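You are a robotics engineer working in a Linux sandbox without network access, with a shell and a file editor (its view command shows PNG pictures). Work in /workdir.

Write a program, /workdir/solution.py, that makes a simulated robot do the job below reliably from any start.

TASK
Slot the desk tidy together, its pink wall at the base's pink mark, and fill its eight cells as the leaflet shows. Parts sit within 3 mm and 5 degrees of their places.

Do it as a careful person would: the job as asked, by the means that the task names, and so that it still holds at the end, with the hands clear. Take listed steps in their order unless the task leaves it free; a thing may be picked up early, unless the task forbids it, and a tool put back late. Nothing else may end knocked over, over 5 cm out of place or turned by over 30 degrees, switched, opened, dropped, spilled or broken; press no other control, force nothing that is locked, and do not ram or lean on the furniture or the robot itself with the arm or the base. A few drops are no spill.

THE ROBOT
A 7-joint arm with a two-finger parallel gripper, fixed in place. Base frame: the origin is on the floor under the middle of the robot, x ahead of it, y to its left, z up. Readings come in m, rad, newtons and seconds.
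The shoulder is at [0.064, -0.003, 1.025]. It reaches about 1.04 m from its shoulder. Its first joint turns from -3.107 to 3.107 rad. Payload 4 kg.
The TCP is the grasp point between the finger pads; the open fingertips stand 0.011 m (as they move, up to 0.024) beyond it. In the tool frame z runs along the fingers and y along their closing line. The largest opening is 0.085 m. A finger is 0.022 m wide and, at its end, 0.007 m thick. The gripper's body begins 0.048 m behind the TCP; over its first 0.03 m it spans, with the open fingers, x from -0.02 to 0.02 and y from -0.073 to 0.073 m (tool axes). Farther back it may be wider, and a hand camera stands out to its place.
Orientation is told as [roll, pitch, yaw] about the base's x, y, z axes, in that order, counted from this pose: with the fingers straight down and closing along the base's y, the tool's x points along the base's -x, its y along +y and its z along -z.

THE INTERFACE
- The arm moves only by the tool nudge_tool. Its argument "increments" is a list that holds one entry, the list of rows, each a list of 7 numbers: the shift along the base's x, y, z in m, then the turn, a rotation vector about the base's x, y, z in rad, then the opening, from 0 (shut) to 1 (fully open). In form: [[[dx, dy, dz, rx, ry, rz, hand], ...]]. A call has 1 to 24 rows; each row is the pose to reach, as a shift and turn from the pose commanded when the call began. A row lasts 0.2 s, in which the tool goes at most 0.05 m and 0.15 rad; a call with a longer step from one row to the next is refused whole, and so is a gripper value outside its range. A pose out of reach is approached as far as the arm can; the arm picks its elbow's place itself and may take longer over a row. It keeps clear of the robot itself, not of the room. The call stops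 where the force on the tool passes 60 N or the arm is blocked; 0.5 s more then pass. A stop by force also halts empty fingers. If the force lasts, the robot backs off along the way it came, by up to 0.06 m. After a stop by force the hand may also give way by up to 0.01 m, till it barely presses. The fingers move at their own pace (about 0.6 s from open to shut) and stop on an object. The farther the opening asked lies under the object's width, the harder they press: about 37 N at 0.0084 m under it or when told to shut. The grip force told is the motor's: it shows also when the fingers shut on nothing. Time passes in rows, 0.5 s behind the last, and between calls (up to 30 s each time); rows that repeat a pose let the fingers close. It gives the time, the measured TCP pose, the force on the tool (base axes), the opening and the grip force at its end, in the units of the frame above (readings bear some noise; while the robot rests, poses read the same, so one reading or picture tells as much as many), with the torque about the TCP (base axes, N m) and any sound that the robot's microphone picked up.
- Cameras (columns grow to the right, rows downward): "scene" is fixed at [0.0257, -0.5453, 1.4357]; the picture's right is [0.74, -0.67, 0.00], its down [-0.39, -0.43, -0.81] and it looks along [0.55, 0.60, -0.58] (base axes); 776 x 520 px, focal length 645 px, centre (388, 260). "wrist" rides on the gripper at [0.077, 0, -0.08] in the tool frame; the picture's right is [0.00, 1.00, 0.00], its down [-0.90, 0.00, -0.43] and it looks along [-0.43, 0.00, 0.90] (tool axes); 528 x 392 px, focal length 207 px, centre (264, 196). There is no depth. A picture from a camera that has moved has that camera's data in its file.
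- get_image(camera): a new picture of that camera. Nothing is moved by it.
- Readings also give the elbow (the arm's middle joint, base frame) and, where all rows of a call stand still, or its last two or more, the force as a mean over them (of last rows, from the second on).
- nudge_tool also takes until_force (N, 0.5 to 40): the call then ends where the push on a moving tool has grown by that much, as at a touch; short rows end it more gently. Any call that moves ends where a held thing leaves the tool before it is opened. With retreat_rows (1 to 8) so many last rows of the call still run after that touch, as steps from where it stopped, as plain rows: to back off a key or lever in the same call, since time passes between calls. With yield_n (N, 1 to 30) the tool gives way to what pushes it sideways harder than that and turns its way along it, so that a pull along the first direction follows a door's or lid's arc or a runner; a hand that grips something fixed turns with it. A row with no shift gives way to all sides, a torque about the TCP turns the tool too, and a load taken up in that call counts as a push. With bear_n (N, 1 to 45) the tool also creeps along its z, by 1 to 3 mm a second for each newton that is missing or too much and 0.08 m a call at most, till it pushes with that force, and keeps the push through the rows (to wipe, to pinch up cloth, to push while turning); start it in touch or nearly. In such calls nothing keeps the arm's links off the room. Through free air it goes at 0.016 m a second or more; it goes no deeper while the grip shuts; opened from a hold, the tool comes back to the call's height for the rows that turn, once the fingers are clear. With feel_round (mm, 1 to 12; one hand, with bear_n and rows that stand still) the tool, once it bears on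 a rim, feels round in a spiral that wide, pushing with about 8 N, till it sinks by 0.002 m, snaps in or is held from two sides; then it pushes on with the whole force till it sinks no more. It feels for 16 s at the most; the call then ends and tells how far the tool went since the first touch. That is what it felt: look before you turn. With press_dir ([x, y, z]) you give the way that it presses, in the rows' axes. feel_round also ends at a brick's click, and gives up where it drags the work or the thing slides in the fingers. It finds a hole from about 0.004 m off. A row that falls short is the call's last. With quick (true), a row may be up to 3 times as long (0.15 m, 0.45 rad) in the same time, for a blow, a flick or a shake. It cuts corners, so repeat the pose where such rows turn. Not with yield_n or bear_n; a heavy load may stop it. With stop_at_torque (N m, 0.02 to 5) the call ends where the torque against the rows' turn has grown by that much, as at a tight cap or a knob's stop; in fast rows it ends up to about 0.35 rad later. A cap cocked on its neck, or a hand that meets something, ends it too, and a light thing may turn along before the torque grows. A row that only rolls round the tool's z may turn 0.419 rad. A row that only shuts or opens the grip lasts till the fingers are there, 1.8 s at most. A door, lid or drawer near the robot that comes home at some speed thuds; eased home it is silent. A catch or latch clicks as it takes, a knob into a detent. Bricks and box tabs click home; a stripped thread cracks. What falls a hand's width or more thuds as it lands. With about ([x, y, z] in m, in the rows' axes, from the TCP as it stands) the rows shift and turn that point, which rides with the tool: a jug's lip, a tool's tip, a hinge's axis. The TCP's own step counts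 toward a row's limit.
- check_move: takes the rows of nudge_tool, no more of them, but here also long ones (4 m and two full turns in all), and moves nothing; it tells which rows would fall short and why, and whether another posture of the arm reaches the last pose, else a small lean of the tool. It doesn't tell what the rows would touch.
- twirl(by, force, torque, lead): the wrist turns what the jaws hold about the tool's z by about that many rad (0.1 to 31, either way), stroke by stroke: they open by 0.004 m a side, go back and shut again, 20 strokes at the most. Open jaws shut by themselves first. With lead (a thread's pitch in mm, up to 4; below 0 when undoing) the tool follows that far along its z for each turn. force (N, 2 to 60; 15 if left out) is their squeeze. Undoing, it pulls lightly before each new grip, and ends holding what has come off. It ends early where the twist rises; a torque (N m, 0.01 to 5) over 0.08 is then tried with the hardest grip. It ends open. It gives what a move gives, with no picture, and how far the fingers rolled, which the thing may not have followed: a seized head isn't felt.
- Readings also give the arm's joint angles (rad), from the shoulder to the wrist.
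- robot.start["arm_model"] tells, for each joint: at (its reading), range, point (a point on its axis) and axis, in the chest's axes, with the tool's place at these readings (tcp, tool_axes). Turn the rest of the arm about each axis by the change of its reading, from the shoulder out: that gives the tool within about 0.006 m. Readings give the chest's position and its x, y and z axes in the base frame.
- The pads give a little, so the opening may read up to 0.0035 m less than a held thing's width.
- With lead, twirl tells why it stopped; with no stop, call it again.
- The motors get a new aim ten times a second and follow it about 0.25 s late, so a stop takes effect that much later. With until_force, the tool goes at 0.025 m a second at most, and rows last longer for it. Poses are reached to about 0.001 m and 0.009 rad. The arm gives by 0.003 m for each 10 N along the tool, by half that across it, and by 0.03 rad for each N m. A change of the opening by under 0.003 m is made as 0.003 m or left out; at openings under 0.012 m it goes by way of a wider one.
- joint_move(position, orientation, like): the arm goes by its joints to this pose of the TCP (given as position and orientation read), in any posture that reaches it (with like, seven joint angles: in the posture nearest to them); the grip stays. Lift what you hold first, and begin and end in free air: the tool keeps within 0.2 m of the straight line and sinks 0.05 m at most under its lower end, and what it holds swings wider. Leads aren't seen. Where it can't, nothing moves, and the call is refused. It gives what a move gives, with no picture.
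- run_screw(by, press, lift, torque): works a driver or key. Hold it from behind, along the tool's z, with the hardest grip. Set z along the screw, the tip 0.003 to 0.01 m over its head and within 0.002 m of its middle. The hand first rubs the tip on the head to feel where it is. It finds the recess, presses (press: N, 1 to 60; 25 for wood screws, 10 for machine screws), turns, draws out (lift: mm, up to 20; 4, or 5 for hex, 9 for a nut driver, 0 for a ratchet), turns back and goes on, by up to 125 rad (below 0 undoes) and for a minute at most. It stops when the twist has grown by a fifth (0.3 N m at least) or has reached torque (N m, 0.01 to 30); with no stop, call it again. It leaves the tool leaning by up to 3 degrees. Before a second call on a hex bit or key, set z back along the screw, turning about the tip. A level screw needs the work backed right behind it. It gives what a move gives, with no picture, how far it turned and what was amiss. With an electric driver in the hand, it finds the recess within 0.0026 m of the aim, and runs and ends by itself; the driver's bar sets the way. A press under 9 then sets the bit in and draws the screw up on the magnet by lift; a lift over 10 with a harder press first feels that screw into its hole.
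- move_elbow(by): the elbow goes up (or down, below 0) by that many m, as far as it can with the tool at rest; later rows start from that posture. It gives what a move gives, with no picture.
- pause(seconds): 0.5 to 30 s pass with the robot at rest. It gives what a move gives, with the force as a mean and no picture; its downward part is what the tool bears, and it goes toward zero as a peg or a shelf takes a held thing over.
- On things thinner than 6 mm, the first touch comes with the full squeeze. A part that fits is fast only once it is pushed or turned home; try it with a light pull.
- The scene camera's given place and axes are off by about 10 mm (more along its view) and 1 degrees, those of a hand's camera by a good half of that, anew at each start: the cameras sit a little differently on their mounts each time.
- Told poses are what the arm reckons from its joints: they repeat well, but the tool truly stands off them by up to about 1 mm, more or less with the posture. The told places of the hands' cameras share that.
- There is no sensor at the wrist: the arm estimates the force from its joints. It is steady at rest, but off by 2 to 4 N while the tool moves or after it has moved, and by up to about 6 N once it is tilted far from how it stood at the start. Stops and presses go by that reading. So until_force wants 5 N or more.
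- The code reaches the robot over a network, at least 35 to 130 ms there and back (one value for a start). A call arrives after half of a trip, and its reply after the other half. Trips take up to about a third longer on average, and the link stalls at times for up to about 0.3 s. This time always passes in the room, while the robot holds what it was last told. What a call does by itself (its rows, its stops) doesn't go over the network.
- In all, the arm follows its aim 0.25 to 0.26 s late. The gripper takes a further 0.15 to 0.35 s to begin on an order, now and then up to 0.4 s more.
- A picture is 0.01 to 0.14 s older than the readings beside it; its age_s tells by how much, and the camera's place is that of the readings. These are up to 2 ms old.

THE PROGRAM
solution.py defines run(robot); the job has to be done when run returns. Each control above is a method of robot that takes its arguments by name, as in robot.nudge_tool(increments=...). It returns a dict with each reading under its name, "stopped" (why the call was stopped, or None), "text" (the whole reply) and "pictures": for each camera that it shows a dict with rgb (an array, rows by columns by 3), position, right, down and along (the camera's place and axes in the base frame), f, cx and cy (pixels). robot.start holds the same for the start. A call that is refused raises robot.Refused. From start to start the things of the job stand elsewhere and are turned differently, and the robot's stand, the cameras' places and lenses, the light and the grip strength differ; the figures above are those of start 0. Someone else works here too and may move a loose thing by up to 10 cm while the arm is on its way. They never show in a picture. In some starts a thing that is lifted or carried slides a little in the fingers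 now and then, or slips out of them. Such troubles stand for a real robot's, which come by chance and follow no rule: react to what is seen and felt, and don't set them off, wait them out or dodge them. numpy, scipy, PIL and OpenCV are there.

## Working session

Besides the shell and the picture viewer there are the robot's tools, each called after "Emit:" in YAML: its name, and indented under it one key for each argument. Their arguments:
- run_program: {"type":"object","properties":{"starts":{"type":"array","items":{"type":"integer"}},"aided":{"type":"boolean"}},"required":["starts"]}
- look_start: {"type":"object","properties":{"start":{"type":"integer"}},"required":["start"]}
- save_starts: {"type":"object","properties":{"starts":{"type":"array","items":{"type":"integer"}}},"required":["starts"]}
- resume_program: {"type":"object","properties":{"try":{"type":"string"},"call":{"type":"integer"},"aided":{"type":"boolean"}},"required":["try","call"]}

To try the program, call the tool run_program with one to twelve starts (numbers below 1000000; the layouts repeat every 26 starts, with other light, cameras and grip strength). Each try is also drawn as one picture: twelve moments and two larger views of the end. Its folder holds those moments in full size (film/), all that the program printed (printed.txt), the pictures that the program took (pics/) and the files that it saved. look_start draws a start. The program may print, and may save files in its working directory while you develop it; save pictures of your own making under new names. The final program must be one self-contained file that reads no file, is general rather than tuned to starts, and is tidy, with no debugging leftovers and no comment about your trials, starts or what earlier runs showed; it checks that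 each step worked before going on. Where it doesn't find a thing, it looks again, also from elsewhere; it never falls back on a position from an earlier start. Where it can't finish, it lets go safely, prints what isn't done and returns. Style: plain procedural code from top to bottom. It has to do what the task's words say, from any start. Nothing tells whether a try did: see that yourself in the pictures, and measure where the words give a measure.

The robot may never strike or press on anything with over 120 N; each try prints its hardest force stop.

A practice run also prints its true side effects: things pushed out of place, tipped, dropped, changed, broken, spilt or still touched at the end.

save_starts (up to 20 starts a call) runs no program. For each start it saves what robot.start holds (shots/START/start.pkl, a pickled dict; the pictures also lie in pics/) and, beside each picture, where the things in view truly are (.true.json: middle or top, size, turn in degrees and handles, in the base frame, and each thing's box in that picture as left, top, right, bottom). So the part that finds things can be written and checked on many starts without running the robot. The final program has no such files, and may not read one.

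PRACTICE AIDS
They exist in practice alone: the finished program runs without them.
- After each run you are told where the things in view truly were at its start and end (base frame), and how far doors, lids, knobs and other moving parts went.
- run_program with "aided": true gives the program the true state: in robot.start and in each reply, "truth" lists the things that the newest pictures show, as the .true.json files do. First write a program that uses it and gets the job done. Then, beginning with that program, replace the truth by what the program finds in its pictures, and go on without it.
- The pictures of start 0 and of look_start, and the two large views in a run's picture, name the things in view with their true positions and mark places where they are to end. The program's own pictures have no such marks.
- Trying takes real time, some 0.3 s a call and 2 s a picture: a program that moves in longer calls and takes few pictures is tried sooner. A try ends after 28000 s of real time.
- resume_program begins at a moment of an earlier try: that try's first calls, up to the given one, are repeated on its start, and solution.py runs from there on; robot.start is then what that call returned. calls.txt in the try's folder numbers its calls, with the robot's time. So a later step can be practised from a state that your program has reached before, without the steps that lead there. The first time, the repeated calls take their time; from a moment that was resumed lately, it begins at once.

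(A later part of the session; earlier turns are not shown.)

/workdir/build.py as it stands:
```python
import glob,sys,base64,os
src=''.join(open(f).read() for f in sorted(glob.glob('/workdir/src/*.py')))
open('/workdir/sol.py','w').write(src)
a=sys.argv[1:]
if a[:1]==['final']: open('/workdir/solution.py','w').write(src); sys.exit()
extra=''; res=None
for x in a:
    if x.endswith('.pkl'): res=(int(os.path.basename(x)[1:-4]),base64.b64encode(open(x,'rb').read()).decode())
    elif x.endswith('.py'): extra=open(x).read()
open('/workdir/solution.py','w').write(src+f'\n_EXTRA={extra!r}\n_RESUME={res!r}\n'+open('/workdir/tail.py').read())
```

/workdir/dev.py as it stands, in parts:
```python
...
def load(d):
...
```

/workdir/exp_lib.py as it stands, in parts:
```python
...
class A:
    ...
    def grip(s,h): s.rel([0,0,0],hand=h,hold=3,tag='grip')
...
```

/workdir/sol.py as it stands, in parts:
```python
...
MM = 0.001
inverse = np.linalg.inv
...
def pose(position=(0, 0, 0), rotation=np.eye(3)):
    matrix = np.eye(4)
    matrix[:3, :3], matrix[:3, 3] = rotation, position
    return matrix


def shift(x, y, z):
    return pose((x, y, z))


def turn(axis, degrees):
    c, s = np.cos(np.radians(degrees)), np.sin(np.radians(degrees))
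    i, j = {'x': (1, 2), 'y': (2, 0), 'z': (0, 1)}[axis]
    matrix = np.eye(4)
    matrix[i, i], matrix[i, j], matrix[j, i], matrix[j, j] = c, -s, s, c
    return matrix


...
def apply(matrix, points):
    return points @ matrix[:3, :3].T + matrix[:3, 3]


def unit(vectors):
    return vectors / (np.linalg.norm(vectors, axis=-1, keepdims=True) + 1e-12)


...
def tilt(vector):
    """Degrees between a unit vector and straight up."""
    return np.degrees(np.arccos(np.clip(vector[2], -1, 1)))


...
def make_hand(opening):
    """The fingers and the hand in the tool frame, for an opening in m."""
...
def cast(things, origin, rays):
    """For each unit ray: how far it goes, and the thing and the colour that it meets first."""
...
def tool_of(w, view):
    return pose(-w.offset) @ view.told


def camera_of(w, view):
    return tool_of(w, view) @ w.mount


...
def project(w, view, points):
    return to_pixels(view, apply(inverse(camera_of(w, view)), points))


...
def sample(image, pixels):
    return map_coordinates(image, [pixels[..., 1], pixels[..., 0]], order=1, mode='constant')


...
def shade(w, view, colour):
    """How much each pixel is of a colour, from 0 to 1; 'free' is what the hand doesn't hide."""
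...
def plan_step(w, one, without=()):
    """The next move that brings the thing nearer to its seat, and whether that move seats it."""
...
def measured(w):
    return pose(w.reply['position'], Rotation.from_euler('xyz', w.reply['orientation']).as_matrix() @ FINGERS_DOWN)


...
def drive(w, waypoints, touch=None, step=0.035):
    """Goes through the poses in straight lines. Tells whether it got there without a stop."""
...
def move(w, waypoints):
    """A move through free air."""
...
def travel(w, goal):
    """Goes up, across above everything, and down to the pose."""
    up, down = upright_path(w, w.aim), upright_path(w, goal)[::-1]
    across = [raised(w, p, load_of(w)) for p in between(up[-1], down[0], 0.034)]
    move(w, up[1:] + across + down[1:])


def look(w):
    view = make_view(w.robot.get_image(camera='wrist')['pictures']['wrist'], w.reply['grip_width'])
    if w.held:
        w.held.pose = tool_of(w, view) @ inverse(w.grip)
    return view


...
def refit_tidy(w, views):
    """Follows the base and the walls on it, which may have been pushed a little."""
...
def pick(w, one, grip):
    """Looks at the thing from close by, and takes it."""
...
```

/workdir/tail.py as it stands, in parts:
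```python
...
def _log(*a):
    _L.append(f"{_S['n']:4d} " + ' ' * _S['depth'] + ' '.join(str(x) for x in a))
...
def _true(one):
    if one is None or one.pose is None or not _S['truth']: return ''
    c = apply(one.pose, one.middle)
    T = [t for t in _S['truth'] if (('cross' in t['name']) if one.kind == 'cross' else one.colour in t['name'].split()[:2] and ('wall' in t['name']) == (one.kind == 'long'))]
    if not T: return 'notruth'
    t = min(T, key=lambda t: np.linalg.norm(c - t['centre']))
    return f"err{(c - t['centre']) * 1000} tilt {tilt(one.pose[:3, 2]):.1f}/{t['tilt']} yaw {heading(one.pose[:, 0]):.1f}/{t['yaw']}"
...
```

```bash
cd /workdir && python - <<'E'
import pickle
from dev import *
D=pickle.load(open('heldA.pkl','rb'))+pickle.load(open('heldB.pkl','rb'))
for d in D: d['view'].maps={}
pickle.dump(D,open('held.pkl','wb'))
E
rm heldA.pkl heldB.pkl
cat > q8.py <<'E'
from dev import *
D=pickle.load(open('held.pkl','rb'))
def creases(one):
    if one.kind=='cross': return np.array([(60,0,0),(60,0,67),(-60,0,0),(-60,0,37)])*MM
    c=np.unique(np.vstack([p.corners for p in one.pieces[1:7]])*(1,0,1),axis=0)
    c[(np.abs(c[:,0])>0.107)&(c[:,2]<one.top*0.6),2]=0
    return c
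X,Z,P=(g.ravel() for g in np.meshgrid(np.arange(-5,5.1,.5),np.arange(-3,15,.5),np.arange(-10,10.1,.33)))
def est(w,view,one,grip,K=4):
    tool=tool_of(w,view); one.pose=tool@inverse(grip); cam=camera_of(w,view)
    pts=creases(one); hand=make_hand(0.012); hand.pose=tool
    world=apply(one.pose,pts); reach=np.linalg.norm(world-cam[:3,3],axis=1)
    pts=pts[cast([one,hand],cam[:3,3],unit(world-cam[:3,3]))[0]>reach-0.001]
    g=np.linalg.norm(cv2.Sobel(cv2.blur(np.log(shade(w,view,'rgb')+15),(5,1)),-1,0,1,ksize=1),axis=2)
    g=g/(cv2.dilate(g,np.ones((7,1)))+0.08)
    r=pts-grip[:3,3]; c,s=np.cos(np.radians(P))[:,None],np.sin(np.radians(P))[:,None]
    m=grip[:3,3]+np.stack([c*r[:,0]+s*r[:,2]+X[:,None]*MM,0*c+r[:,1],c*r[:,2]-s*r[:,0]-Z[:,None]*MM],-1)
    px=project(w,view,apply(one.pose,m)); sc=sample(g,px)
    pr=np.logaddexp(-0.5*((X/0.8)**2+(Z/0.8)**2+(P/0.4)**2),-5.5-0.5*((X/1.5)**2+((Z-5)/3)**2+(P/4)**2))
    L=K*sc.sum(1)+pr; b=L.argmax()
    near=(np.abs(X-X[b])<1.6)&(np.abs(Z-Z[b])<1.6)&(np.abs(P-P[b])<1.6); wt=np.exp(L-L[b])*near; wt/=wt.sum()
    v=np.array([wt@X,wt@Z,wt@P])
    T=pose(grip[:3,3])@shift(v[0]*MM,0,-v[1]*MM)@turn('y',v[2])@pose(-grip[:3,3])
    return v,sc[b],T
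if __name__=='__main__':
  last=None
  for d in D:
    w,v=d['w'],d['view']; one=w.held; x,sc,T=est(w,v,one,d['grip'])
    tr=(apply(inverse(one.pose),np.array(d['t']['centre']))-one.middle)*1000; es=(apply(T,one.middle)-one.middle)*1000
    key=(d['s'],one.name)
    if key!=last: print(f"\n{d['s']} {one.name[:6]}{one.name[-1]} l{tilt(-d['grip'][:3,2]):.0f} n{len(sc)}",end=' '); last=key
    print(f"| {x[0]:+.1f} {x[1]:+.1f} {x[2]:+.1f} s{sc.mean():.2f} e{es[0]-tr[0]:+.0f},{es[2]-tr[2]:+.0f}",end=' ')
E
python q8.py
```

```text
30 teal wl l30 n19 | -0.3 -0.5 -0.2 s0.52 e+0,+0 
31 teal wl l0 n18 | -0.5 +0.4 -0.2 s0.52 e-0,-0 | -0.5 +0.5 -0.1 s0.56 e+0,+0 | -0.5 +0.2 -0.2 s0.53 e+0,+0 | -0.5 +0.3 -0.2 s0.51 e+0,+0 
31 yellowl l0 n19 | -0.0 +0.0 -0.1 s0.60 e-0,+1 | -0.0 +0.0 -0.1 s0.61 e+0,+1 | -0.0 +0.0 -0.1 s0.63 e-0,+1 | -0.0 +0.0 -0.1 s0.63 e-0,+1 
31 pink wl l0 n19 | +0.5 +0.6 +0.1 s0.50 e+0,+1 | +0.5 +0.7 +0.1 s0.50 e-0,+0 | +0.5 +4.0 -0.1 s0.56 e+0,+1 | +0.5 +4.0 -0.0 s0.56 e+0,+0 
32 teal wl l30 n20 | -1.0 -0.2 -0.1 s0.55 e+1,+0 | -1.0 -0.3 -0.3 s0.55 e+0,+1 | -1.0 -0.5 -0.3 s0.53 e+1,+1 | -0.7 -0.2 -0.1 s0.52 e+1,+0 
32 yellowl l15 n19 | -0.5 -0.0 +0.1 s0.58 e+1,-0 | -0.5 -0.1 -0.0 s0.56 e+1,+0 | -0.8 -0.4 -0.3 s0.57 e+1,-0 | -0.6 -0.1 -0.1 s0.54 e+1,-0 
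32 pink wl l15 n20 | -0.6 -0.1 -0.0 s0.56 e+1,+1 | -0.8 +4.0 -0.4 s0.57 e+1,-0 | -0.6 +4.1 -0.2 s0.54 e+1,+0 | -0.6 +4.1 -0.3 s0.58 e+1,-0 
32 cross 1 l0 n3 | -0.4 -0.3 +0.1 s0.83 e+0,-0 | -0.3 -0.4 +0.1 s0.83 e+1,-0 | -0.4 -0.3 +0.1 s0.80 e-0,-1 | -0.6 +0.1 +0.0 s0.69 e+0,-1 
32 cross 2 l0 n3 | -0.1 +0.1 -0.1 s0.86 e-0,+1 | -0.1 +0.2 -0.2 s0.80 e-0,+0 | -0.1 +0.2 -0.1 s0.77 e+0,-0 | -0.3 +0.4 -0.2 s0.71 e+0,-1 
32 cross 3 l0 n3 | +0.1 -0.4 +0.2 s0.80 e+1,-0 | -0.0 -0.2 -0.0 s0.81 e+0,+0 | -0.1 -0.1 +0.0 s0.80 e+0,-0 | -0.1 -0.1 +0.1 s0.81 e-1,-0 
32 cross 4 l0 n3 | +0.1 +0.2 +0.1 s0.83 e+0,+0 | +0.1 +0.0 +0.0 s0.77 e-0,-0 | +0.2 +0.0 +0.0 s0.80 e+0,+0 | -0.1 +0.5 -0.1 s0.77 e+0,-0 
32 cross 5 l0 n3 | -0.1 +0.1 -0.1 s0.83 e+1,-1 | -0.1 -0.2 -0.1 s0.80 e+0,+0 | -0.1 -0.4 -0.1 s0.79 e+1,-0 | -0.3 +0.1 -0.2 s0.73 e+0,-0 
33 teal wl l50 n16 | -0.2 +0.7 +0.1 s0.66 e-2,-0 | -0.3 +0.8 -0.1 s0.67 e-2,-0 | -0.5 +1.0 -0.3 s0.71 e-2,-0 | -0.5 +0.9 -0.3 s0.71 e-2,+0 
33 yellowl l30 n20 | -0.4 +0.3 +0.1 s0.54 e-2,-0 | -0.4 +0.1 -0.1 s0.53 e-2,+1 | -0.1 -0.0 +0.1 s0.50 e-1,+0 | -0.5 +0.2 -0.1 s0.58 e-1,+1 
33 pink wl l15 n19 | +0.0 +0.3 +0.1 s0.53 e-2,+1 | -0.0 +0.3 -0.1 s0.56 e-1,+0 | +0.0 +0.4 -0.0 s0.56 e-1,+0 | +0.1 +0.4 -0.0 s0.56 e-1,+0 
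33 cross 1 l0 n3 | -0.1 -0.2 -0.1 s0.81 e-0,+2 | -0.1 +0.1 -0.2 s0.75 e-0,+1 | -0.2 +0.1 -0.2 s0.78 e-0,+1 | -0.3 +0.3 -0.1 s0.67 e-0,+1 
33 cross 2 l0 n3 | -0.4 +0.2 -0.2 s0.79 e-0,+1 | -0.3 +0.3 -0.2 s0.83 e+0,+2 | -0.4 +0.3 -0.2 s0.81 e+0,+1 | -0.4 +0.3 -0.2 s0.77 e-0,+1 
33 cross 3 l10 n3 | -0.2 -0.1 -0.0 s0.17 e-10,+42 | +0.2 +0.0 -0.0 s0.10 e-9,+42 | +0.0 +0.0 -0.0 s0.14 e-5,+39 
34 teal wl l50 n18 | -1.9 +0.7 -0.1 s0.67 e+0,+1 | -1.9 +0.7 +0.0 s0.69 e+1,+2 | -1.9 +0.7 -0.1 s0.66 e+1,+2 | -1.6 +0.9 +0.0 s0.66 e+1,+2 
34 yellowl l30 n16 | -1.9 +0.6 -0.1 s0.61 e+0,+1 | -1.9 +0.2 -0.0 s0.59 e+1,+1 | -1.8 +0.5 -0.1 s0.62 e+1,+2 | -1.9 +0.1 +0.2 s0.63 e+1,+2 
34 pink wl l15 n16 | -2.0 +0.1 +0.3 s0.66 e+0,+1 | -2.0 +0.0 +0.3 s0.66 e+1,+1 | -2.0 +0.2 +0.3 s0.58 e+1,+1 | -2.0 +0.1 +0.2 s0.64 e+2,+2 
34 cross 1 l0 n3 | -0.5 -0.1 +0.2 s0.71 e-1,+1 | -0.4 -0.6 +0.1 s0.74 e-2,+1 | -0.6 -0.1 +0.0 s0.64 e-2,+0 | -0.5 -0.4 +0.1 s0.56 e-2,+1 
34 cross 2 l0 n3 | -0.1 -0.1 +0.1 s0.84 e-1,-0 | -1.4 -0.3 -0.1 s0.62 e-3,+5 | -1.7 +3.9 -4.1 s0.79 e-2,-0 | -1.8 +3.9 -4.1 s0.79 e-2,-0 
34 cross 3 l0 n3 | +0.1 +0.3 -0.1 s0.72 e-1,+1 | +0.2 -0.2 -0.1 s0.83 e-2,+1 | +0.1 +0.2 -0.1 s0.83 e-1,-0 | +0.1 +0.3 -0.1 s0.65 e-1,+0 
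34 cross 4 l10 n2 | -0.2 -0.2 -0.2 s0.77 e-1,+1 | -0.1 -0.2 -0.1 s0.79 e-2,+1 | -0.2 -0.2 -0.1 s0.76 e-1,+1 | -0.2 -0.0 -0.1 s0.67 e-2,+1 
34 cross 5 l10 n2 | -0.5 -0.3 -0.2 s0.88 e-1,+1 | +1.0 +0.1 -0.2 s0.57 e-0,+3 | +1.0 +0.1 -0.1 s0.59 e-0,+3 | +0.9 +0.1 -0.2 s0.54 e+0,+3 
35 teal wl l50 n17 | +0.0 +0.4 +0.0 s0.64 e+0,+0 | +0.0 +0.4 -0.0 s0.62 e+0,+0 | +0.0 +0.3 -0.0 s0.64 e-0,+0 | +0.0 +0.3 -0.0 s0.63 e-0,+1 
35 yellowl l30 n19 | +0.2 +0.0 -0.0 s0.57 e-0,+0 | +0.0 -0.0 -0.4 s0.57 e-0,+0 | +0.1 -0.2 -0.3 s0.52 e+0,-0 | +0.1 -0.1 -0.3 s0.52 e+0,+0 
35 pink wl l15 n20 | +0.3 +0.5 -0.1 s0.55 e+1,+1 | +0.4 +0.5 -0.0 s0.53 e-0,+0 | +0.5 +0.4 -0.0 s0.56 e-0,+0 | +0.4 +0.4 -0.1 s0.56 e+0,+1 
35 cross 1 l0 n3 | +0.3 -0.5 +0.3 s0.86 e-0,+1 | -0.0 -0.0 -0.0 s0.76 e-0,+0 | -0.0 -0.0 +0.0 s0.78 e+0,+0 | -0.0 +0.1 +0.1 s0.63 e+0,+0 
35 cross 2 l0 n3 | +0.2 -0.4 +0.2 s0.87 e+0,+1 | -0.1 -0.0 +0.0 s0.81 e+0,+0 | -0.1 +0.0 +0.0 s0.79 e+1,+1 | -0.3 +0.2 +0.0 s0.69 e+0,+1 
35 cross 3 l0 n3 | -0.3 +0.1 +0.1 s0.85 e+0,+1 | -0.4 -0.2 -0.0 s0.83 e+0,+1 | -0.3 -0.2 +0.0 s0.83 e+0,+1 | -0.5 -0.0 -0.0 s0.62 e+0,+1 
35 cross 4 l10 n3 | -0.2 +0.1 -0.0 s0.73 e-0,+0 | -0.1 +0.3 -0.0 s0.49 e+1,+0 | -0.3 +0.4 -0.1 s0.66 e-0,+1 | -0.2 +0.2 +0.0 s0.49 e+1,+0 
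35 cross 5 l10 n3 | -0.4 -0.1 -0.1 s0.77 e+0,+1 | -0.4 -0.1 -0.1 s0.60 e+0,+1 | -0.4 -0.1 -0.1 s0.66 e+0,+0 | -0.5 -0.1 -0.0 s0.62 e+0,+0 
36 teal wl l50 n13 | -0.3 +0.2 +0.1 s0.64 e-1,-0 | -0.5 +0.1 +0.0 s0.67 e-0,+1 | -0.8 -0.2 -0.0 s0.59 e+0,+1 | -0.8 -0.2 +0.0 s0.57 e-0,+1 
36 yellowl l15 n17 | -0.0 +0.9 +0.6 s0.63 e-0,+1 | -0.2 +0.6 +0.5 s0.60 e-0,+1 | -0.3 +0.7 +0.2 s0.57 e-0,+1 | -0.4 +0.6 +0.2 s0.55 e-1,+1 
36 pink wl l0 n19 | -1.0 +0.5 +0.1 s0.49 e+0,+0 | -1.0 +0.4 +0.1 s0.51 e+0,+0 | -1.0 +0.2 -0.1 s0.51 e-0,+1 | -1.0 +0.1 -0.0 s0.50 e-0,+1 
36 cross 1 l0 n3 | +0.0 +0.3 +0.1 s0.62 e-1,+1 | -0.1 +0.0 -0.0 s0.47 e-1,+2 | -0.3 +0.4 -0.2 s0.71 e-0,+1 | +0.0 +0.3 +0.1 s0.46 e-1,+1 
36 cross 2 l0 n3 | +0.8 +0.5 -0.0 s0.83 e-1,+1 | +0.4 +0.4 -0.1 s0.54 e-1,+1 | +0.5 +0.4 -0.1 s0.71 e-1,+1 | +0.4 +0.7 -0.3 s0.62 e-1,+0 
36 cross 3 l10 n2 | -0.0 -0.0 +0.0 s0.83 e-0,+2 | -0.3 -0.0 -0.1 s0.73 e-1,+1 | -0.2 -0.1 -0.0 s0.75 e-0,+2 | -0.3 -0.0 -0.0 s0.69 e-1,+2 
36 cross 4 l10 n2 | +0.0 -0.0 -0.2 s0.84 e-1,+0 | +0.0 -0.1 -0.2 s0.81 e-1,+1 | +0.2 -0.0 -0.2 s0.75 e-1,+1 | +0.1 +0.0 -0.1 s0.69 e-1,+1 
36 cross 5 l17 n2 | -0.1 -0.0 -0.2 s0.79 e-0,+1 | -0.0 +0.0 +0.0 s0.30 e-1,+1 | +0.2 -0.0 -0.2 s0.47 e-0,+2 | +0.3 -0.0 -0.2 s0.70 e-1,+1 
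37 teal wl l15 n18 | -0.4 +0.3 -0.3 s0.56 e+0,-0 | -0.3 +0.2 -0.2 s0.57 e-0,+1 | -0.4 +0.1 -0.3 s0.54 e+0,+1 | -0.4 +0.2 -0.3 s0.56 e-1,+1 
37 yellowl l0 n22 | +0.5 +0.1 -0.1 s0.51 e-0,+0 
38 teal wl l30 n17 | -0.5 -0.0 +0.2 s0.61 e+0,+1 | -0.5 +0.0 +0.2 s0.58 e+0,+2 | -0.5 +0.0 +0.2 s0.62 e-0,+1 | -0.5 +0.1 +0.2 s0.65 e-0,+1 
38 yellowl l0 n19 | -0.6 -0.9 +0.0 s0.67 e-0,+0 | -0.9 -0.7 -0.2 s0.63 e-0,+1 | -1.0 -0.5 -0.1 s0.72 e-0,+0 | -1.0 -0.5 -0.1 s0.71 e-1,+0 
38 pink wl l0 n23 | -0.0 -0.9 +0.2 s0.61 e+0,+1 | -0.0 -1.0 +0.1 s0.64 e+0,+1 | -0.0 -1.0 +0.2 s0.60 e+1,+1 | -0.0 -1.0 +0.2 s0.65 e-0,+1 
38 cross 1 l0 n3 | +0.3 +0.0 +0.2 s0.80 e-0,+0 | +0.2 +0.0 +0.2 s0.91 e-1,+0 | +0.2 +0.0 +0.1 s0.92 e-0,+0 | +0.2 -0.0 +0.2 s0.85 e-0,+0 
38 cross 2 l0 n3 | +0.6 +0.3 +0.0 s0.84 e-0,+1 | +0.5 +0.4 +0.1 s0.81 e-0,+0 | +0.6 +0.4 +0.1 s0.80 e-1,+0 | +0.5 +0.4 +0.1 s0.77 e-1,+0 
38 cross 3 l0 n3 | +0.4 -0.6 +0.3 s0.88 e-0,+1 | +0.2 +0.0 +0.1 s0.90 e-1,+0 | +0.2 -0.1 +0.1 s0.91 e-1,+0 | +0.1 +0.0 +0.1 s0.79 e-1,+0 
38 cross 4 l0 n3 | +0.1 -0.6 +0.3 s0.82 e-0,+1 | -0.1 -0.1 +0.1 s0.82 e-0,+0 | -0.1 -0.1 +0.1 s0.84 e-0,+0 | -0.2 -0.1 +0.1 s0.82 e-0,+0 
38 cross 5 l10 n3 | -0.0 +0.3 -0.1 s0.88 e-0,+0 | +0.2 +0.2 +0.1 s0.75 e+0,+0 | +0.1 +0.2 +0.1 s0.71 e-0,+1 | +0.1 +0.4 +0.1 s0.74 e+0,+0 
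39 teal wl l30 n19 | -0.7 -0.4 -0.3 s0.48 e-2,+1 | +0.4 +5.5 -3.1 s0.53 e+1,-4 | -0.7 -0.5 -0.3 s0.48 e-2,+1 | -0.6 -0.5 -0.2 s0.49 e-1,+1 
39 yellowl l15 n19 | -0.4 -0.0 -0.1 s0.57 e-1,+1 | -0.7 +4.4 -0.6 s0.60 e-1,+1 | -1.0 +4.5 -1.0 s0.56 e-2,+1 | -1.0 +4.5 -1.0 s0.61 e-2,+0 
39 pink wl l0 n23 | -0.0 +0.5 +0.2 s0.54 e-1,+1 | -0.0 +0.5 +0.2 s0.53 e-1,+1 | -0.0 +0.5 +0.2 s0.56 e-1,+0 | -0.0 +0.5 +0.2 s0.58 e-1,+1 
```

```bash
cd /workdir && cat > q9.py <<'E'
from dev import *
from q8 import D,creases
X,Z,P=(g.ravel() for g in np.meshgrid(np.arange(-3.5,3.6,.25),np.arange(-2,10,.33),np.arange(-7,7.1,.25)))
def est(w,view,one,grip,floor=0.05):
    tool=tool_of(w,view); one.pose=tool@inverse(grip); cam=camera_of(w,view)
    pts=creases(one); hand=make_hand(0.012); hand.pose=tool
    world=apply(one.pose,pts); reach=np.linalg.norm(world-cam[:3,3],axis=1)
    pts=pts[cast([one,hand],cam[:3,3],unit(world-cam[:3,3]))[0]>reach-0.001]
    g=np.linalg.norm(cv2.Sobel(cv2.blur(np.log(shade(w,view,'rgb')+40),(5,1)),-1,0,1,ksize=1),axis=2)
    g=(g/(cv2.dilate(g,np.ones((5,1)))+floor))**2
    r=pts-grip[:3,3]; c,s=np.cos(np.radians(P))[:,None],np.sin(np.radians(P))[:,None]
    m=grip[:3,3]+np.stack([c*r[:,0]+s*r[:,2]+X[:,None]*MM,0*c+r[:,1],c*r[:,2]-s*r[:,0]-Z[:,None]*MM],-1)
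    px=project(w,view,apply(one.pose,m)); sc=sample(g,px)
    a=6*sc.sum(1)-0.5*((X/0.8)**2+(Z/0.6)**2+(P/0.25)**2); b=6*sc.sum(1)-0.5*((X/1.)**2+((Z-4.5)/1.5)**2+(P/3)**2)
    return [(q.max(),X[q.argmax()],Z[q.argmax()],P[q.argmax()],sc[q.argmax()]) for q in (a,b)]
last=None
for d in D:
    w,v=d['w'],d['view']; one=w.held; a,b=est(w,v,one,d['grip'])
    tr=(apply(inverse(one.pose),np.array(d['t']['centre']))-one.middle)*1000; slid=tr[2]<-2.8
    key=(d['s'],one.name)
    if key!=last: print(f"\n{d['s']} {one.name[:3]}{one.name[-1]} n{len(a[4])}",end=' '); last=key
    print(f"{b[0]-a[0]:+.0f}"+(f"[SLID {b[1]:.1f} {b[2]:.1f} {b[3]:.1f}]" if slid else f"/{a[4].mean():.1f}"),end=' ')
E
python q9.py | paste - - | cut -c1-220
```

```text
	30 teal n19 -3/0.4 
31 teal n18 -3/0.4 -3/0.4 -4/0.4 -4/0.4 	31 yell n19 -5/0.5 -5/0.5 -5/0.5 -5/0.5 
31 pinl n19 -1/0.4 -2/0.4 +19[SLID 0.5 3.9 0.0] +16[SLID 0.2 3.9 -0.2] 	32 teal n20 +2/0.4 -2/0.4 +3/0.4 +4/0.4 
32 yell n19 -4/0.5 -3/0.5 -4/0.4 -4/0.4 	32 pinl n20 -4/0.4 +17[SLID -0.8 3.9 -0.5] +9[SLID -0.8 4.3 -0.5] +21[SLID -0.8 4.3 -0.5] 
32 cro1 n3 -4/0.8 -4/0.8 -3/0.7 -4/0.6 	32 cro2 n3 -4/0.8 -3/0.8 -3/0.7 -3/0.7 
32 cro3 n3 -4/0.8 -4/0.8 -5/0.8 -5/0.8 	32 cro4 n3 -3/0.8 -3/0.7 -3/0.7 -1/0.7 
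32 cro5 n3 -4/0.8 -5/0.8 -5/0.8 -2/0.6 	33 teal n16 -1/0.6 -1/0.5 +1/0.6 +1/0.6 
33 yell n20 -3/0.4 -1/0.4 +1/0.4 -4/0.5 	33 pinl n19 -0/0.4 -3/0.4 -3/0.4 -3/0.4 
33 cro1 n3 -5/0.8 -3/0.7 -3/0.7 -2/0.6 	33 cro2 n3 -2/0.8 -2/0.7 -2/0.7 -0/0.6 
33 cro3 n3 +2[SLID 0.2 4.9 -5.8] +3[SLID -0.5 3.3 6.5] +0[SLID 0.0 3.9 0.8] 	34 teal n18 -1/0.6 -0/0.6 -1/0.6 -1[SLID -1.8 1.3 -0.2] 
34 yell n16 -1/0.5 -2/0.5 -2/0.5 -1/0.5 	34 pinl n16 -2/0.6 -2/0.5 -3/0.5 -3/0.5 
34 cro1 n3 -2/0.6 -3/0.7 -2/0.6 -1/0.5 	34 cro2 n3 -3/0.8 +6[SLID -2.0 3.6 -4.2] +9[SLID -2.0 3.6 -4.2] +8[SLID -2.0 3.6 -4.2] 
34 cro3 n3 -1/0.7 -5/0.8 -2/0.8 -0/0.6 	34 cro4 n2 +0/0.8 +0/0.8 +0/0.8 +1/0.6 
34 cro5 n2 +1/0.8 +2[SLID -2.2 3.3 -4.0] +2[SLID -2.2 3.3 -4.0] +2[SLID 0.0 4.6 -1.2] 	35 teal n17 -2/0.5 -2/0.5 -4/0.5 -4/0.5 
35 yell n19 -4/0.5 -4/0.4 +3/0.4 +1/0.4 	35 pinl n20 -3/0.4 -3/0.4 -3/0.4 -3/0.4 
35 cro1 n3 -3/0.8 -3/0.7 -4/0.7 -3/0.6 	35 cro2 n3 -4/0.8 -4/0.7 -4/0.7 -2/0.6 
35 cro3 n3 -3/0.9 -4/0.8 -4/0.8 -2/0.5 	35 cro4 n3 -3/0.7 -0/0.4 -1/0.5 -1/0.4 
35 cro5 n3 -3/0.7 -0/0.5 -1/0.6 -2/0.5 	36 teal n13 -3/0.5 -1/0.5 -4/0.5 -1/0.5 
36 yell n17 +1/0.5 -2/0.4 -2/0.4 -2/0.4 	36 pinl n19 -2/0.4 -2/0.4 -2/0.4 -4/0.4 
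36 cro1 n3 +0/0.5 -0/0.4 -1/0.6 +2/0.3 	36 cro2 n3 +1/0.8 +1/0.4 -2/0.6 +2/0.5 
36 cro3 n2 -0/0.8 +0/0.7 -0/0.7 -0/0.6 	36 cro4 n2 +1/0.7 +1/0.6 +0/0.8 +0/0.6 
36 cro5 n2 +2/0.7 +3/0.4 +5/0.4 +0/0.8 	37 teal n18 -1/0.4 -4/0.5 -2/0.4 -4/0.4 
37 yell n22 -2/0.4 	38 teal n17 -4/0.5 -4/0.5 -4/0.5 -4/0.6 
38 yell n19 -5/0.6 -5/0.5 -5/0.6 -5/0.6 	38 pinl n23 -5/0.5 -5/0.5 -5/0.5 -5/0.5 
38 cro1 n3 -3/0.8 -3/0.9 -3/0.9 -3/0.8 	38 cro2 n3 -2/0.8 -1/0.8 -1/0.8 -2/0.7 
38 cro3 n3 -2/0.9 -3/0.9 -4/0.9 -3/0.8 	38 cro4 n3 -4/0.8 -4/0.8 -4/0.8 -4/0.8 
38 cro5 n3 -2/0.8 -1/0.6 -1/0.6 -1/0.7 	39 teal n19 +3/0.4 +2/0.4 -3/0.4 -1/0.4 
39 yell n19 -5/0.5 +15[SLID -0.8 4.3 -0.8] +14[SLID -0.8 4.3 -0.8] +20[SLID -0.8 4.3 -0.8] 	39 pinl n23 -3/0.4 -4/0.4 -3/0.4 -4/0.5 
```

```bash
cd /workdir && cat > x_tol.py <<'E'
def work(w):
    one=[o for o in w.things if not o.placed][0]
    way,_=plan_step(w,one); one.pose,grip,goal=way; seat=inverse(w.base.pose)@goal
    pick(w,one,grip)
    travel(w, w.base.pose @ shift(0, 0, 0.07) @ seat @ w.grip)
    move(w,[w.base.pose @ shift(0, 0, 0.04) @ seat @ w.grip]); refit_tidy(w,[look(w)])
    for dx in (0,.5,-.5,1,-1,1.5,-1.5,2,-2,2.5,-2.5):
        at=lambda z: w.base.pose @ shift(dx*MM, 0, z*MM) @ seat @ w.grip
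        move(w,[at(35)]); f0=np.array(w.reply['contact_force'])
        drive(w,[at(27.5)],step=0.001); v=look(w); T=[t['centre'] for t in _S['truth'] if 'cross' in t['name'] and abs(t['centre'][1]-0.258)<0.01]
        _log('DX',dx,'F',np.array(w.reply['contact_force'])-f0,'miss',(measured(w)[:3,3]-at(27.5)[:3,3])*1000,_true(one),T)
        move(w,[at(36)]); v=look(w); refit_tidy(w,[v]); _log(_true(one))
    raise SystemExit
E
python build.py x_tol.py runs/016_start3/w127.pkl; sed -i 's/print(.CRASH., _L\[-1\]\[-300:\]); raise SystemExit/print("CRASH", _L[-1][-200:] if "SystemExit" not in _L[-1] else "")/' tail.py; tail -5 tail.py
```

```text
        else: _run(_Rec(robot))
    except BaseException:
        _log(_tb.format_exc()); print("CRASH", _L[-1][-200:] if "SystemExit" not in _L[-1] else "")
    finally:
        open('log.txt', 'w').write('\n'.join(_L) + '\n'); _pk.dump(_S['rec'], open('rec.pkl', 'wb'))
```

Emit:
resume_program:
  try: "016_start3"
  call: 127
  aided: true

```text
start 3: the program ran to its end; ended at 283 s after 64 calls; force stops 0; side effects: tidy cross3 is still touched; picture: runs/019_start3/film.png
truly, at the start (base frame, m): long pink wall middle [0.56, 0.495, 0.77], turned -90.0 degrees; long yellow wall middle [0.61, 0.495, 0.776], turned -90.0 degrees; long teal wall middle [0.66, 0.495, 0.782], turned -90.0 degrees; white cross wall middle [0.61, 0.025, 0.779], turned -90.0 degrees; white cross wall middle [0.61, -0.025, 0.779], turned -90.0 degrees; white cross wall middle [0.61, -0.075, 0.779], turned -90.0 degrees; white cross wall middle [0.61, -0.125, 0.779], turned -90.0 degrees; white cross wall middle [0.61, -0.175, 0.779], turned -90.0 degrees; green glue bottle middle [0.391, 0.104, 0.803], turned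 -89.0 degrees; orange crayon box middle [0.411, 0.404, 0.796], turned 171.0 degrees; purple glitter tube middle [0.408, 0.507, 0.796], turned 29.0 degrees; blue chalk box middle [0.587, -0.268, 0.787], turned -148.0 degrees; red poster paint pot middle [0.503, -0.036, 0.782], turned -38.0 degrees; black clip box middle [0.376, -0.018, 0.782], turned -22.0 degrees; yellow poster paint pot middle [0.511, 0.5, 0.782], turned -47.0 degrees; teal glue stick middle [0.502, 0.425, 0.787], turned 172.0 degrees
truly, at the end (base frame, m): long pink wall middle [0.485, 0.21, 0.776], turned -89.0 degrees; long yellow wall middle [0.533, 0.21, 0.782], turned -89.0 degrees; long teal wall middle [0.581, 0.211, 0.788], turned -89.0 degrees; white cross wall middle [0.533, 0.21, 0.794], turned -89.0 degrees; white cross wall middle [0.532, 0.306, 0.794], turned -89.0 degrees; white cross wall middle [0.534, 0.114, 0.794], turned -89.0 degrees; white cross wall middle [0.532, 0.258, 0.83], turned -89.0 degrees; white cross wall middle [0.61, -0.175, 0.779], turned -90.0 degrees; green glue bottle middle [0.391, 0.104, 0.803], turned -89.0 degrees; orange crayon box middle [0.411, 0.404, 0.796], turned 171.0 degrees; purple glitter tube middle [0.408, 0.507, 0.796], turned 29.0 degrees; blue chalk box middle [0.587, -0.268, 0.787], turned -148.0 degrees; red poster paint pot middle [0.503, -0.036, 0.782], turned -38.0 degrees; black clip box middle [0.376, -0.018, 0.782], turned -22.0 degrees; yellow poster paint pot middle [0.511, 0.5, 0.782], turned -47.0 degrees; teal glue stick middle [0.502, 0.425, 0.787], turned 172.0 degrees
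CRASH run
    w = _pk.loads(__import__('base64').b64decode(_RESUME[1])); _S['n'] = _RESUME[0]; w.robot = _Rec(robot); work(w); travel(w, HOME)
                                                                                                            ~~~~^^^
  File "<string>", line 13, in work
SystemExit
```

```bash
cd /workdir && sed 's/  */ /g' runs/019_start3/log.txt | grep -v tidy | cut -c1-170 | head -30
```

```text
 127 pick cross wall 4 at [ 609.7 -124.2 746.5] grip [21. 0. 56.2] lean 0 spin 0
 129 loose cross wall 4 0.75 [ 0.2 -0.2 -0.1 0. -0. -0.1] err[-0.1 0.7 0.9] tilt 0.0/0 yaw -0.0/-90.0
 131 loose cross wall 4 0.86 [-0.8 -0.2 -0.3 -0. -0.1 0.1] err[-1. 0.5 0.6] tilt 0.1/0 yaw 0.1/-90.0
 132 drive True touch 9 miss [ 0.2 0.1 -0.1] [ 0.2 -0.3 -0.1] F [-1.3 -0.4 0.8] w 0.026
 133 grip 0.006 38.2
 138 drive True touch None miss [ 0.4 -0.1 2.6] [-0.2 -0.1 -0.3] F [-1.9 -1.5 3.4] w 0.006
 139 DX 0 F [-1.3 0.5 3.7] miss [ 0.4 -0.1 2.6] err[-0.9 0.2 -0.2] tilt 0.3/0 yaw 1.0/-89.0 [[0.533, 0.258, 0.825]]
 141 err[-1.3 0.3 -0.4] tilt 0.3/0 yaw 1.1/-89.0
 143 drive True touch None miss [-0.2 -0.1 2.4] [0.3 0.2 0.1] F [-2.9 -0.4 3.7] w 0.006
 144 DX 0.5 F [-1.6 -0.2 4. ] miss [-0.2 -0.1 2.4] err[-1.4 0.4 -0.5] tilt 0.4/0 yaw 0.6/-89.0 [[0.534, 0.258, 0.825]]
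 146 err[-1.4 0.8 -0. ] tilt 0.2/0 yaw 0.6/-89.0
 149 DX -0.5 F [-0.6 -0.7 1.1] miss [-0. -0.1 -1.1] err[-1.6 0.8 0.1] tilt 0.3/0 yaw 0.6/-89.0 [[0.533, 0.258, 0.821]]
 151 err[-1.5 0.2 -0.5] tilt 0.3/0 yaw 0.6/-89.0
 153 drive True touch None miss [-0.4 -0. 2.2] [-0.3 -0. 0.1] F [-4. -0.7 4.2] w 0.006
 154 DX 1 F [-3. -0.7 4.4] miss [-0.4 -0. 2.2] err[-1.4 0.6 0.4] tilt 0.2/0 yaw 0.6/-89.0 [[0.534, 0.258, 0.824]]
 156 err[-1.6 0.6 -0.5] tilt 0.2/0 yaw 0.6/-89.0
 159 DX -1 F [-0.1 0. 0.7] miss [ 0. -0.2 0. ] err[-1.1 0.5 0. ] tilt 0.3/0 yaw 0.6/-89.0 [[0.532, 0.258, 0.822]]
 161 err[-1.3 0.4 -0.5] tilt 0.3/0 yaw 0.6/-89.0
 163 drive True touch None miss [-0.4 0. 2. ] [ 0.2 -0.2 -0.3] F [-4.8 -1.2 5.5] w 0.006
 164 DX 1.5 F [-2. -1.4 5.9] miss [-0.4 0. 2. ] err[-1.4 0.6 0. ] tilt 0.4/0 yaw 1.0/-89.0 [[0.534, 0.258, 0.824]]
 166 err[-0.9 -0.4 0.2] tilt 0.4/0 yaw 1.0/-89.0
 169 DX -1.5 F [-0.4 0.1 1. ] miss [ 0.1 0.2 -0.4] err[-1. 0.5 -0.2] tilt 0.3/0 yaw 0.6/-89.0 [[0.533, 0.258, 0.822]]
 171 err[-1. 0.3 -0.4] tilt 0.2/0 yaw 0.6/-89.0
 173 drive True touch None miss [ 0.4 -0.1 4.2] [0.1 0.4 0.1] F [-1.4 0.6 7.7] w 0.006
 174 DX 2 F [ 0. -0.9 5.6] miss [ 0.4 -0.1 4.2] err[-1.1 0.6 -0. ] tilt 0.4/0 yaw 0.5/-89.0 [[0.536, 0.258, 0.826]]
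 176 err[-1.7 0.6 0.2] tilt 0.1/0 yaw 0.6/-89.0
 179 DX -2 F [ 0.4 -0.2 -0.5] miss [ 0. 0.1 -0.7] err[-0.8 0.7 0.1] tilt 0.1/0 yaw 0.6/-89.0 [[0.531, 0.258, 0.821]]
 181 err[-0.8 0.8 -0.5] tilt 0.1/0 yaw 0.6/-89.0
 183 drive True touch None miss [-0.6 0.5 3.3] [ 0.1 -0.3 0.1] F [-5.7 -0.2 5.5] w 0.006
 184 DX 2.5 F [-3. 0.2 5.7] miss [-0.6 0.5 3.3] err[-1.9 0.5 0.3] tilt 0.4/0 yaw 0.6/-89.0 [[0.535, 0.259, 0.825]]
```

```bash
cd /workdir && cat > x_tol.py <<'E'
def work(w):
    one=[o for o in w.things if not o.placed][0]
    way,_=plan_step(w,one); one.pose,grip,goal=way; seat=inverse(w.base.pose)@goal
    pick(w,one,grip)
    travel(w, w.base.pose @ shift(0, 0, 0.07) @ seat @ w.grip)
    move(w,[w.base.pose @ shift(0, 0, 0.04) @ seat @ w.grip]); refit_tidy(w,[look(w)])
    for A,dx in ((2.5,0),(2.5,1.5),(2.5,-1.5),(2.5,3),(2.5,-3),(2.5,4),(2.5,-4),(4.5,0),(4.5,4),(4.5,-4),(4.5,5.5),(4.5,-5.5)):
        at=lambda z,x=0: w.base.pose @ shift((dx-1.2+x)*MM, 0, z*MM) @ seat @ w.grip
        move(w,[at(35)]); f0=np.array(w.reply['contact_force'])
        drive(w,[at(31),at(30,A),at(29,-A),at(28,A/2),at(27,0),at(26,0)],step=0.0015); v=look(w); T=[t['centre'] for t in _S['truth'] if 'cross' in t['name'] and abs(t['centre'][1]-0.258)<0.01]
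        _log('DX',A,dx,'F',np.array(w.reply['contact_force'])-f0,'miss',(measured(w)[:3,3]-at(26)[:3,3])*1000,_true(one),T)
        move(w,[at(36)]); v=look(w); refit_tidy(w,[v])
    raise SystemExit
E
python build.py x_tol.py runs/016_start3/w127.pkl
```

```text
(no output)
```

Emit:
resume_program:
  try: "016_start3"
  call: 127
  aided: true

```text
start 3: the program ran to its end; ended at 311 s after 69 calls; force stops 0; side effects: tidy cross3 is still touched; picture: runs/020_start3/film.png
truly, at the start (base frame, m): long pink wall middle [0.56, 0.495, 0.77], turned -90.0 degrees; long yellow wall middle [0.61, 0.495, 0.776], turned -90.0 degrees; long teal wall middle [0.66, 0.495, 0.782], turned -90.0 degrees; white cross wall middle [0.61, 0.025, 0.779], turned -90.0 degrees; white cross wall middle [0.61, -0.025, 0.779], turned -90.0 degrees; white cross wall middle [0.61, -0.075, 0.779], turned -90.0 degrees; white cross wall middle [0.61, -0.125, 0.779], turned -90.0 degrees; white cross wall middle [0.61, -0.175, 0.779], turned -90.0 degrees; green glue bottle middle [0.391, 0.104, 0.803], turned -89.0 degrees; orange crayon box middle [0.411, 0.404, 0.796], turned 171.0 degrees; purple glitter tube middle [0.408, 0.507, 0.796], turned 29.0 degrees; blue chalk box middle [0.587, -0.268, 0.787], turned -148.0 degrees; red poster paint pot middle [0.503, -0.036, 0.782], turned -38.0 degrees; black clip box middle [0.376, -0.018, 0.782], turned -22.0 degrees; yellow poster paint pot middle [0.511, 0.5, 0.782], turned -47.0 degrees; teal glue stick middle [0.502, 0.425, 0.787], turned 172.0 degrees
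truly, at the end (base frame, m): long pink wall middle [0.473, 0.207, 0.777], turned -86.0 degrees; long yellow wall middle [0.521, 0.21, 0.782], turned -86.0 degrees; long teal wall middle [0.569, 0.213, 0.789], turned -86.0 degrees; white cross wall middle [0.521, 0.21, 0.794], turned -86.0 degrees; white cross wall middle [0.514, 0.306, 0.794], turned -86.0 degrees; white cross wall middle [0.528, 0.114, 0.794], turned -86.0 degrees; white cross wall middle [0.518, 0.258, 0.83], turned -87.0 degrees; white cross wall middle [0.61, -0.175, 0.779], turned -90.0 degrees; green glue bottle middle [0.391, 0.104, 0.803], turned -89.0 degrees; orange crayon box middle [0.411, 0.404, 0.796], turned 171.0 degrees; purple glitter tube middle [0.408, 0.507, 0.796], turned 29.0 degrees; blue chalk box middle [0.587, -0.268, 0.787], turned -148.0 degrees; red poster paint pot middle [0.503, -0.036, 0.782], turned -38.0 degrees; black clip box middle [0.376, -0.018, 0.782], turned -22.0 degrees; yellow poster paint pot middle [0.511, 0.5, 0.782], turned -47.0 degrees; teal glue stick middle [0.502, 0.425, 0.787], turned 172.0 degrees
CRASH
```

```bash
cd /workdir && sed 's/  */ /g' runs/020_start3/log.txt | grep -E "DX|tidy|loose" | cut -c1-150 | head -30
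```

```text
 129 loose cross wall 4 0.84 [ 0.2 -0.2 -0.1 0. -0. -0. ] err[-0.2 0.7 0.9] tilt 0.0/0 yaw 0.0/-90.0
 131 loose cross wall 4 0.86 [-0.9 -0.4 -0.2 -0.1 -0.1 -0.1] err[-1. 0.4 0.7] tilt 0.2/0 yaw -0.1/-90.0
 136 tidy 0.79 [ 0.3 -0. -0. -0.1]
 139 DX 2.5 0 F [0.9 1.6 0. ] miss [ 0.8 -0. 0. ] err[-1.5 0.1 0.6] tilt 0.1/0 yaw 0.9/-89.0 [[0.533, 0.258, 0.82]]
 141 tidy 0.79 [-0.4 -0. -0. 0. ]
 144 DX 2.5 1.5 F [-0.4 0.2 0. ] miss [-0.2 -0.3 -0.3] err[-0.9 0.2 0.5] tilt 0.1/0 yaw 0.3/-90.0 [[0.533, 0.258, 0.82]]
 146 tidy 0.79 [ 0.2 0.1 -0. -0. ]
 149 DX 2.5 -1.5 F [0.2 1. 0.7] miss [0.4 0.3 0.5] err[-1.5 0.3 -0. ] tilt 0.1/0 yaw 0.8/-89.0 [[0.531, 0.258, 0.821]]
 151 tidy 0.76 [-1.4 0.2 -0. 0.1]
 154 DX 2.5 3 F [-0.3 0.7 -0.2] miss [-0.2 -0.5 0.6] err[-1.2 0.6 -0.2] tilt 0.2/0 yaw 0.8/-89.0 [[0.533, 0.258, 0.821]]
 156 tidy 0.81 [ 1.4 -0. -0. -0.1]
 159 DX 2.5 -3 F [1.5 0.9 1. ] miss [1.5 0. 0.1] err[-2.1 -0.2 0.3] tilt 0.4/0 yaw 0.6/-89.0 [[0.531, 0.259, 0.82]]
 161 tidy 0.72 [-1.9 0.3 -0. 0.2]
 164 DX 2.5 4 F [-0.9 -0.4 0.3] miss [-0.6 -0.2 -0.3] err[-1.3 -0.1 0.1] tilt 0.5/0 yaw 0.9/-89.0 [[0.533, 0.259, 0.82]]
 166 tidy 0.79 [ 1.6 -0.1 -0. -0.1]
 169 DX 2.5 -4 F [-1.2 -0.5 -1. ] miss [-0.8 -0.3 -0.1] err[-1.6 0.6 0.2] tilt 0.2/0 yaw 1.0/-89.0 [[0.527, 0.258, 0.82]]
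 171 tidy 0.8 [-3.7 -0.4 -0. 0.8]
 174 DX 4.5 0 F [ 0.8 -1.1 -1.1] miss [ 0.2 -0. -0.9] err[-1.2 0.5 0.5] tilt 0.2/0 yaw 1.5/-88.0 [[0.527, 0.258, 0.819]]
 176 tidy 0.79 [-0.6 0.2 -0. 0.3]
 179 DX 4.5 4 F [ 0.7 -0.5 0.2] miss [ 0.1 0.1 -0.1] err[-1.9 0.3 -0. ] tilt 0.3/0 yaw 2.0/-88.0 [[0.531, 0.259, 0.82]]
 181 tidy 0.79 [ 1.7 0.4 -0. -0.3]
 184 DX 4.5 -4 F [0. 1. 0.7] miss [0.2 0.2 0.2] err[-1.9 0.5 0.4] tilt 0.1/0 yaw 1.5/-88.0 [[0.525, 0.259, 0.82]]
 186 tidy 0.78 [-3.9 -0.6 -0. 1.1]
 189 DX 4.5 5.5 F [-0.7 -0.3 9.3] miss [1. 0.3 6. ] err[-1.4 0.4 0.2] tilt 0.6/1 yaw 2.5/-87.0 [[0.53, 0.259, 0.826]]
 191 tidy 0.78 [ 0. 0.1 -0. 0.1]
 194 DX 4.5 -5.5 F [ 0.1 0.2 -0.2] miss [0.1 0.3 0.2] err[-1.2 0.4 0.2] tilt 0.2/0 yaw 3.0/-87.0 [[0.518, 0.258, 0.82]]
 196 tidy 0.8 [-5.3 -0.2 0. 1.3]
```

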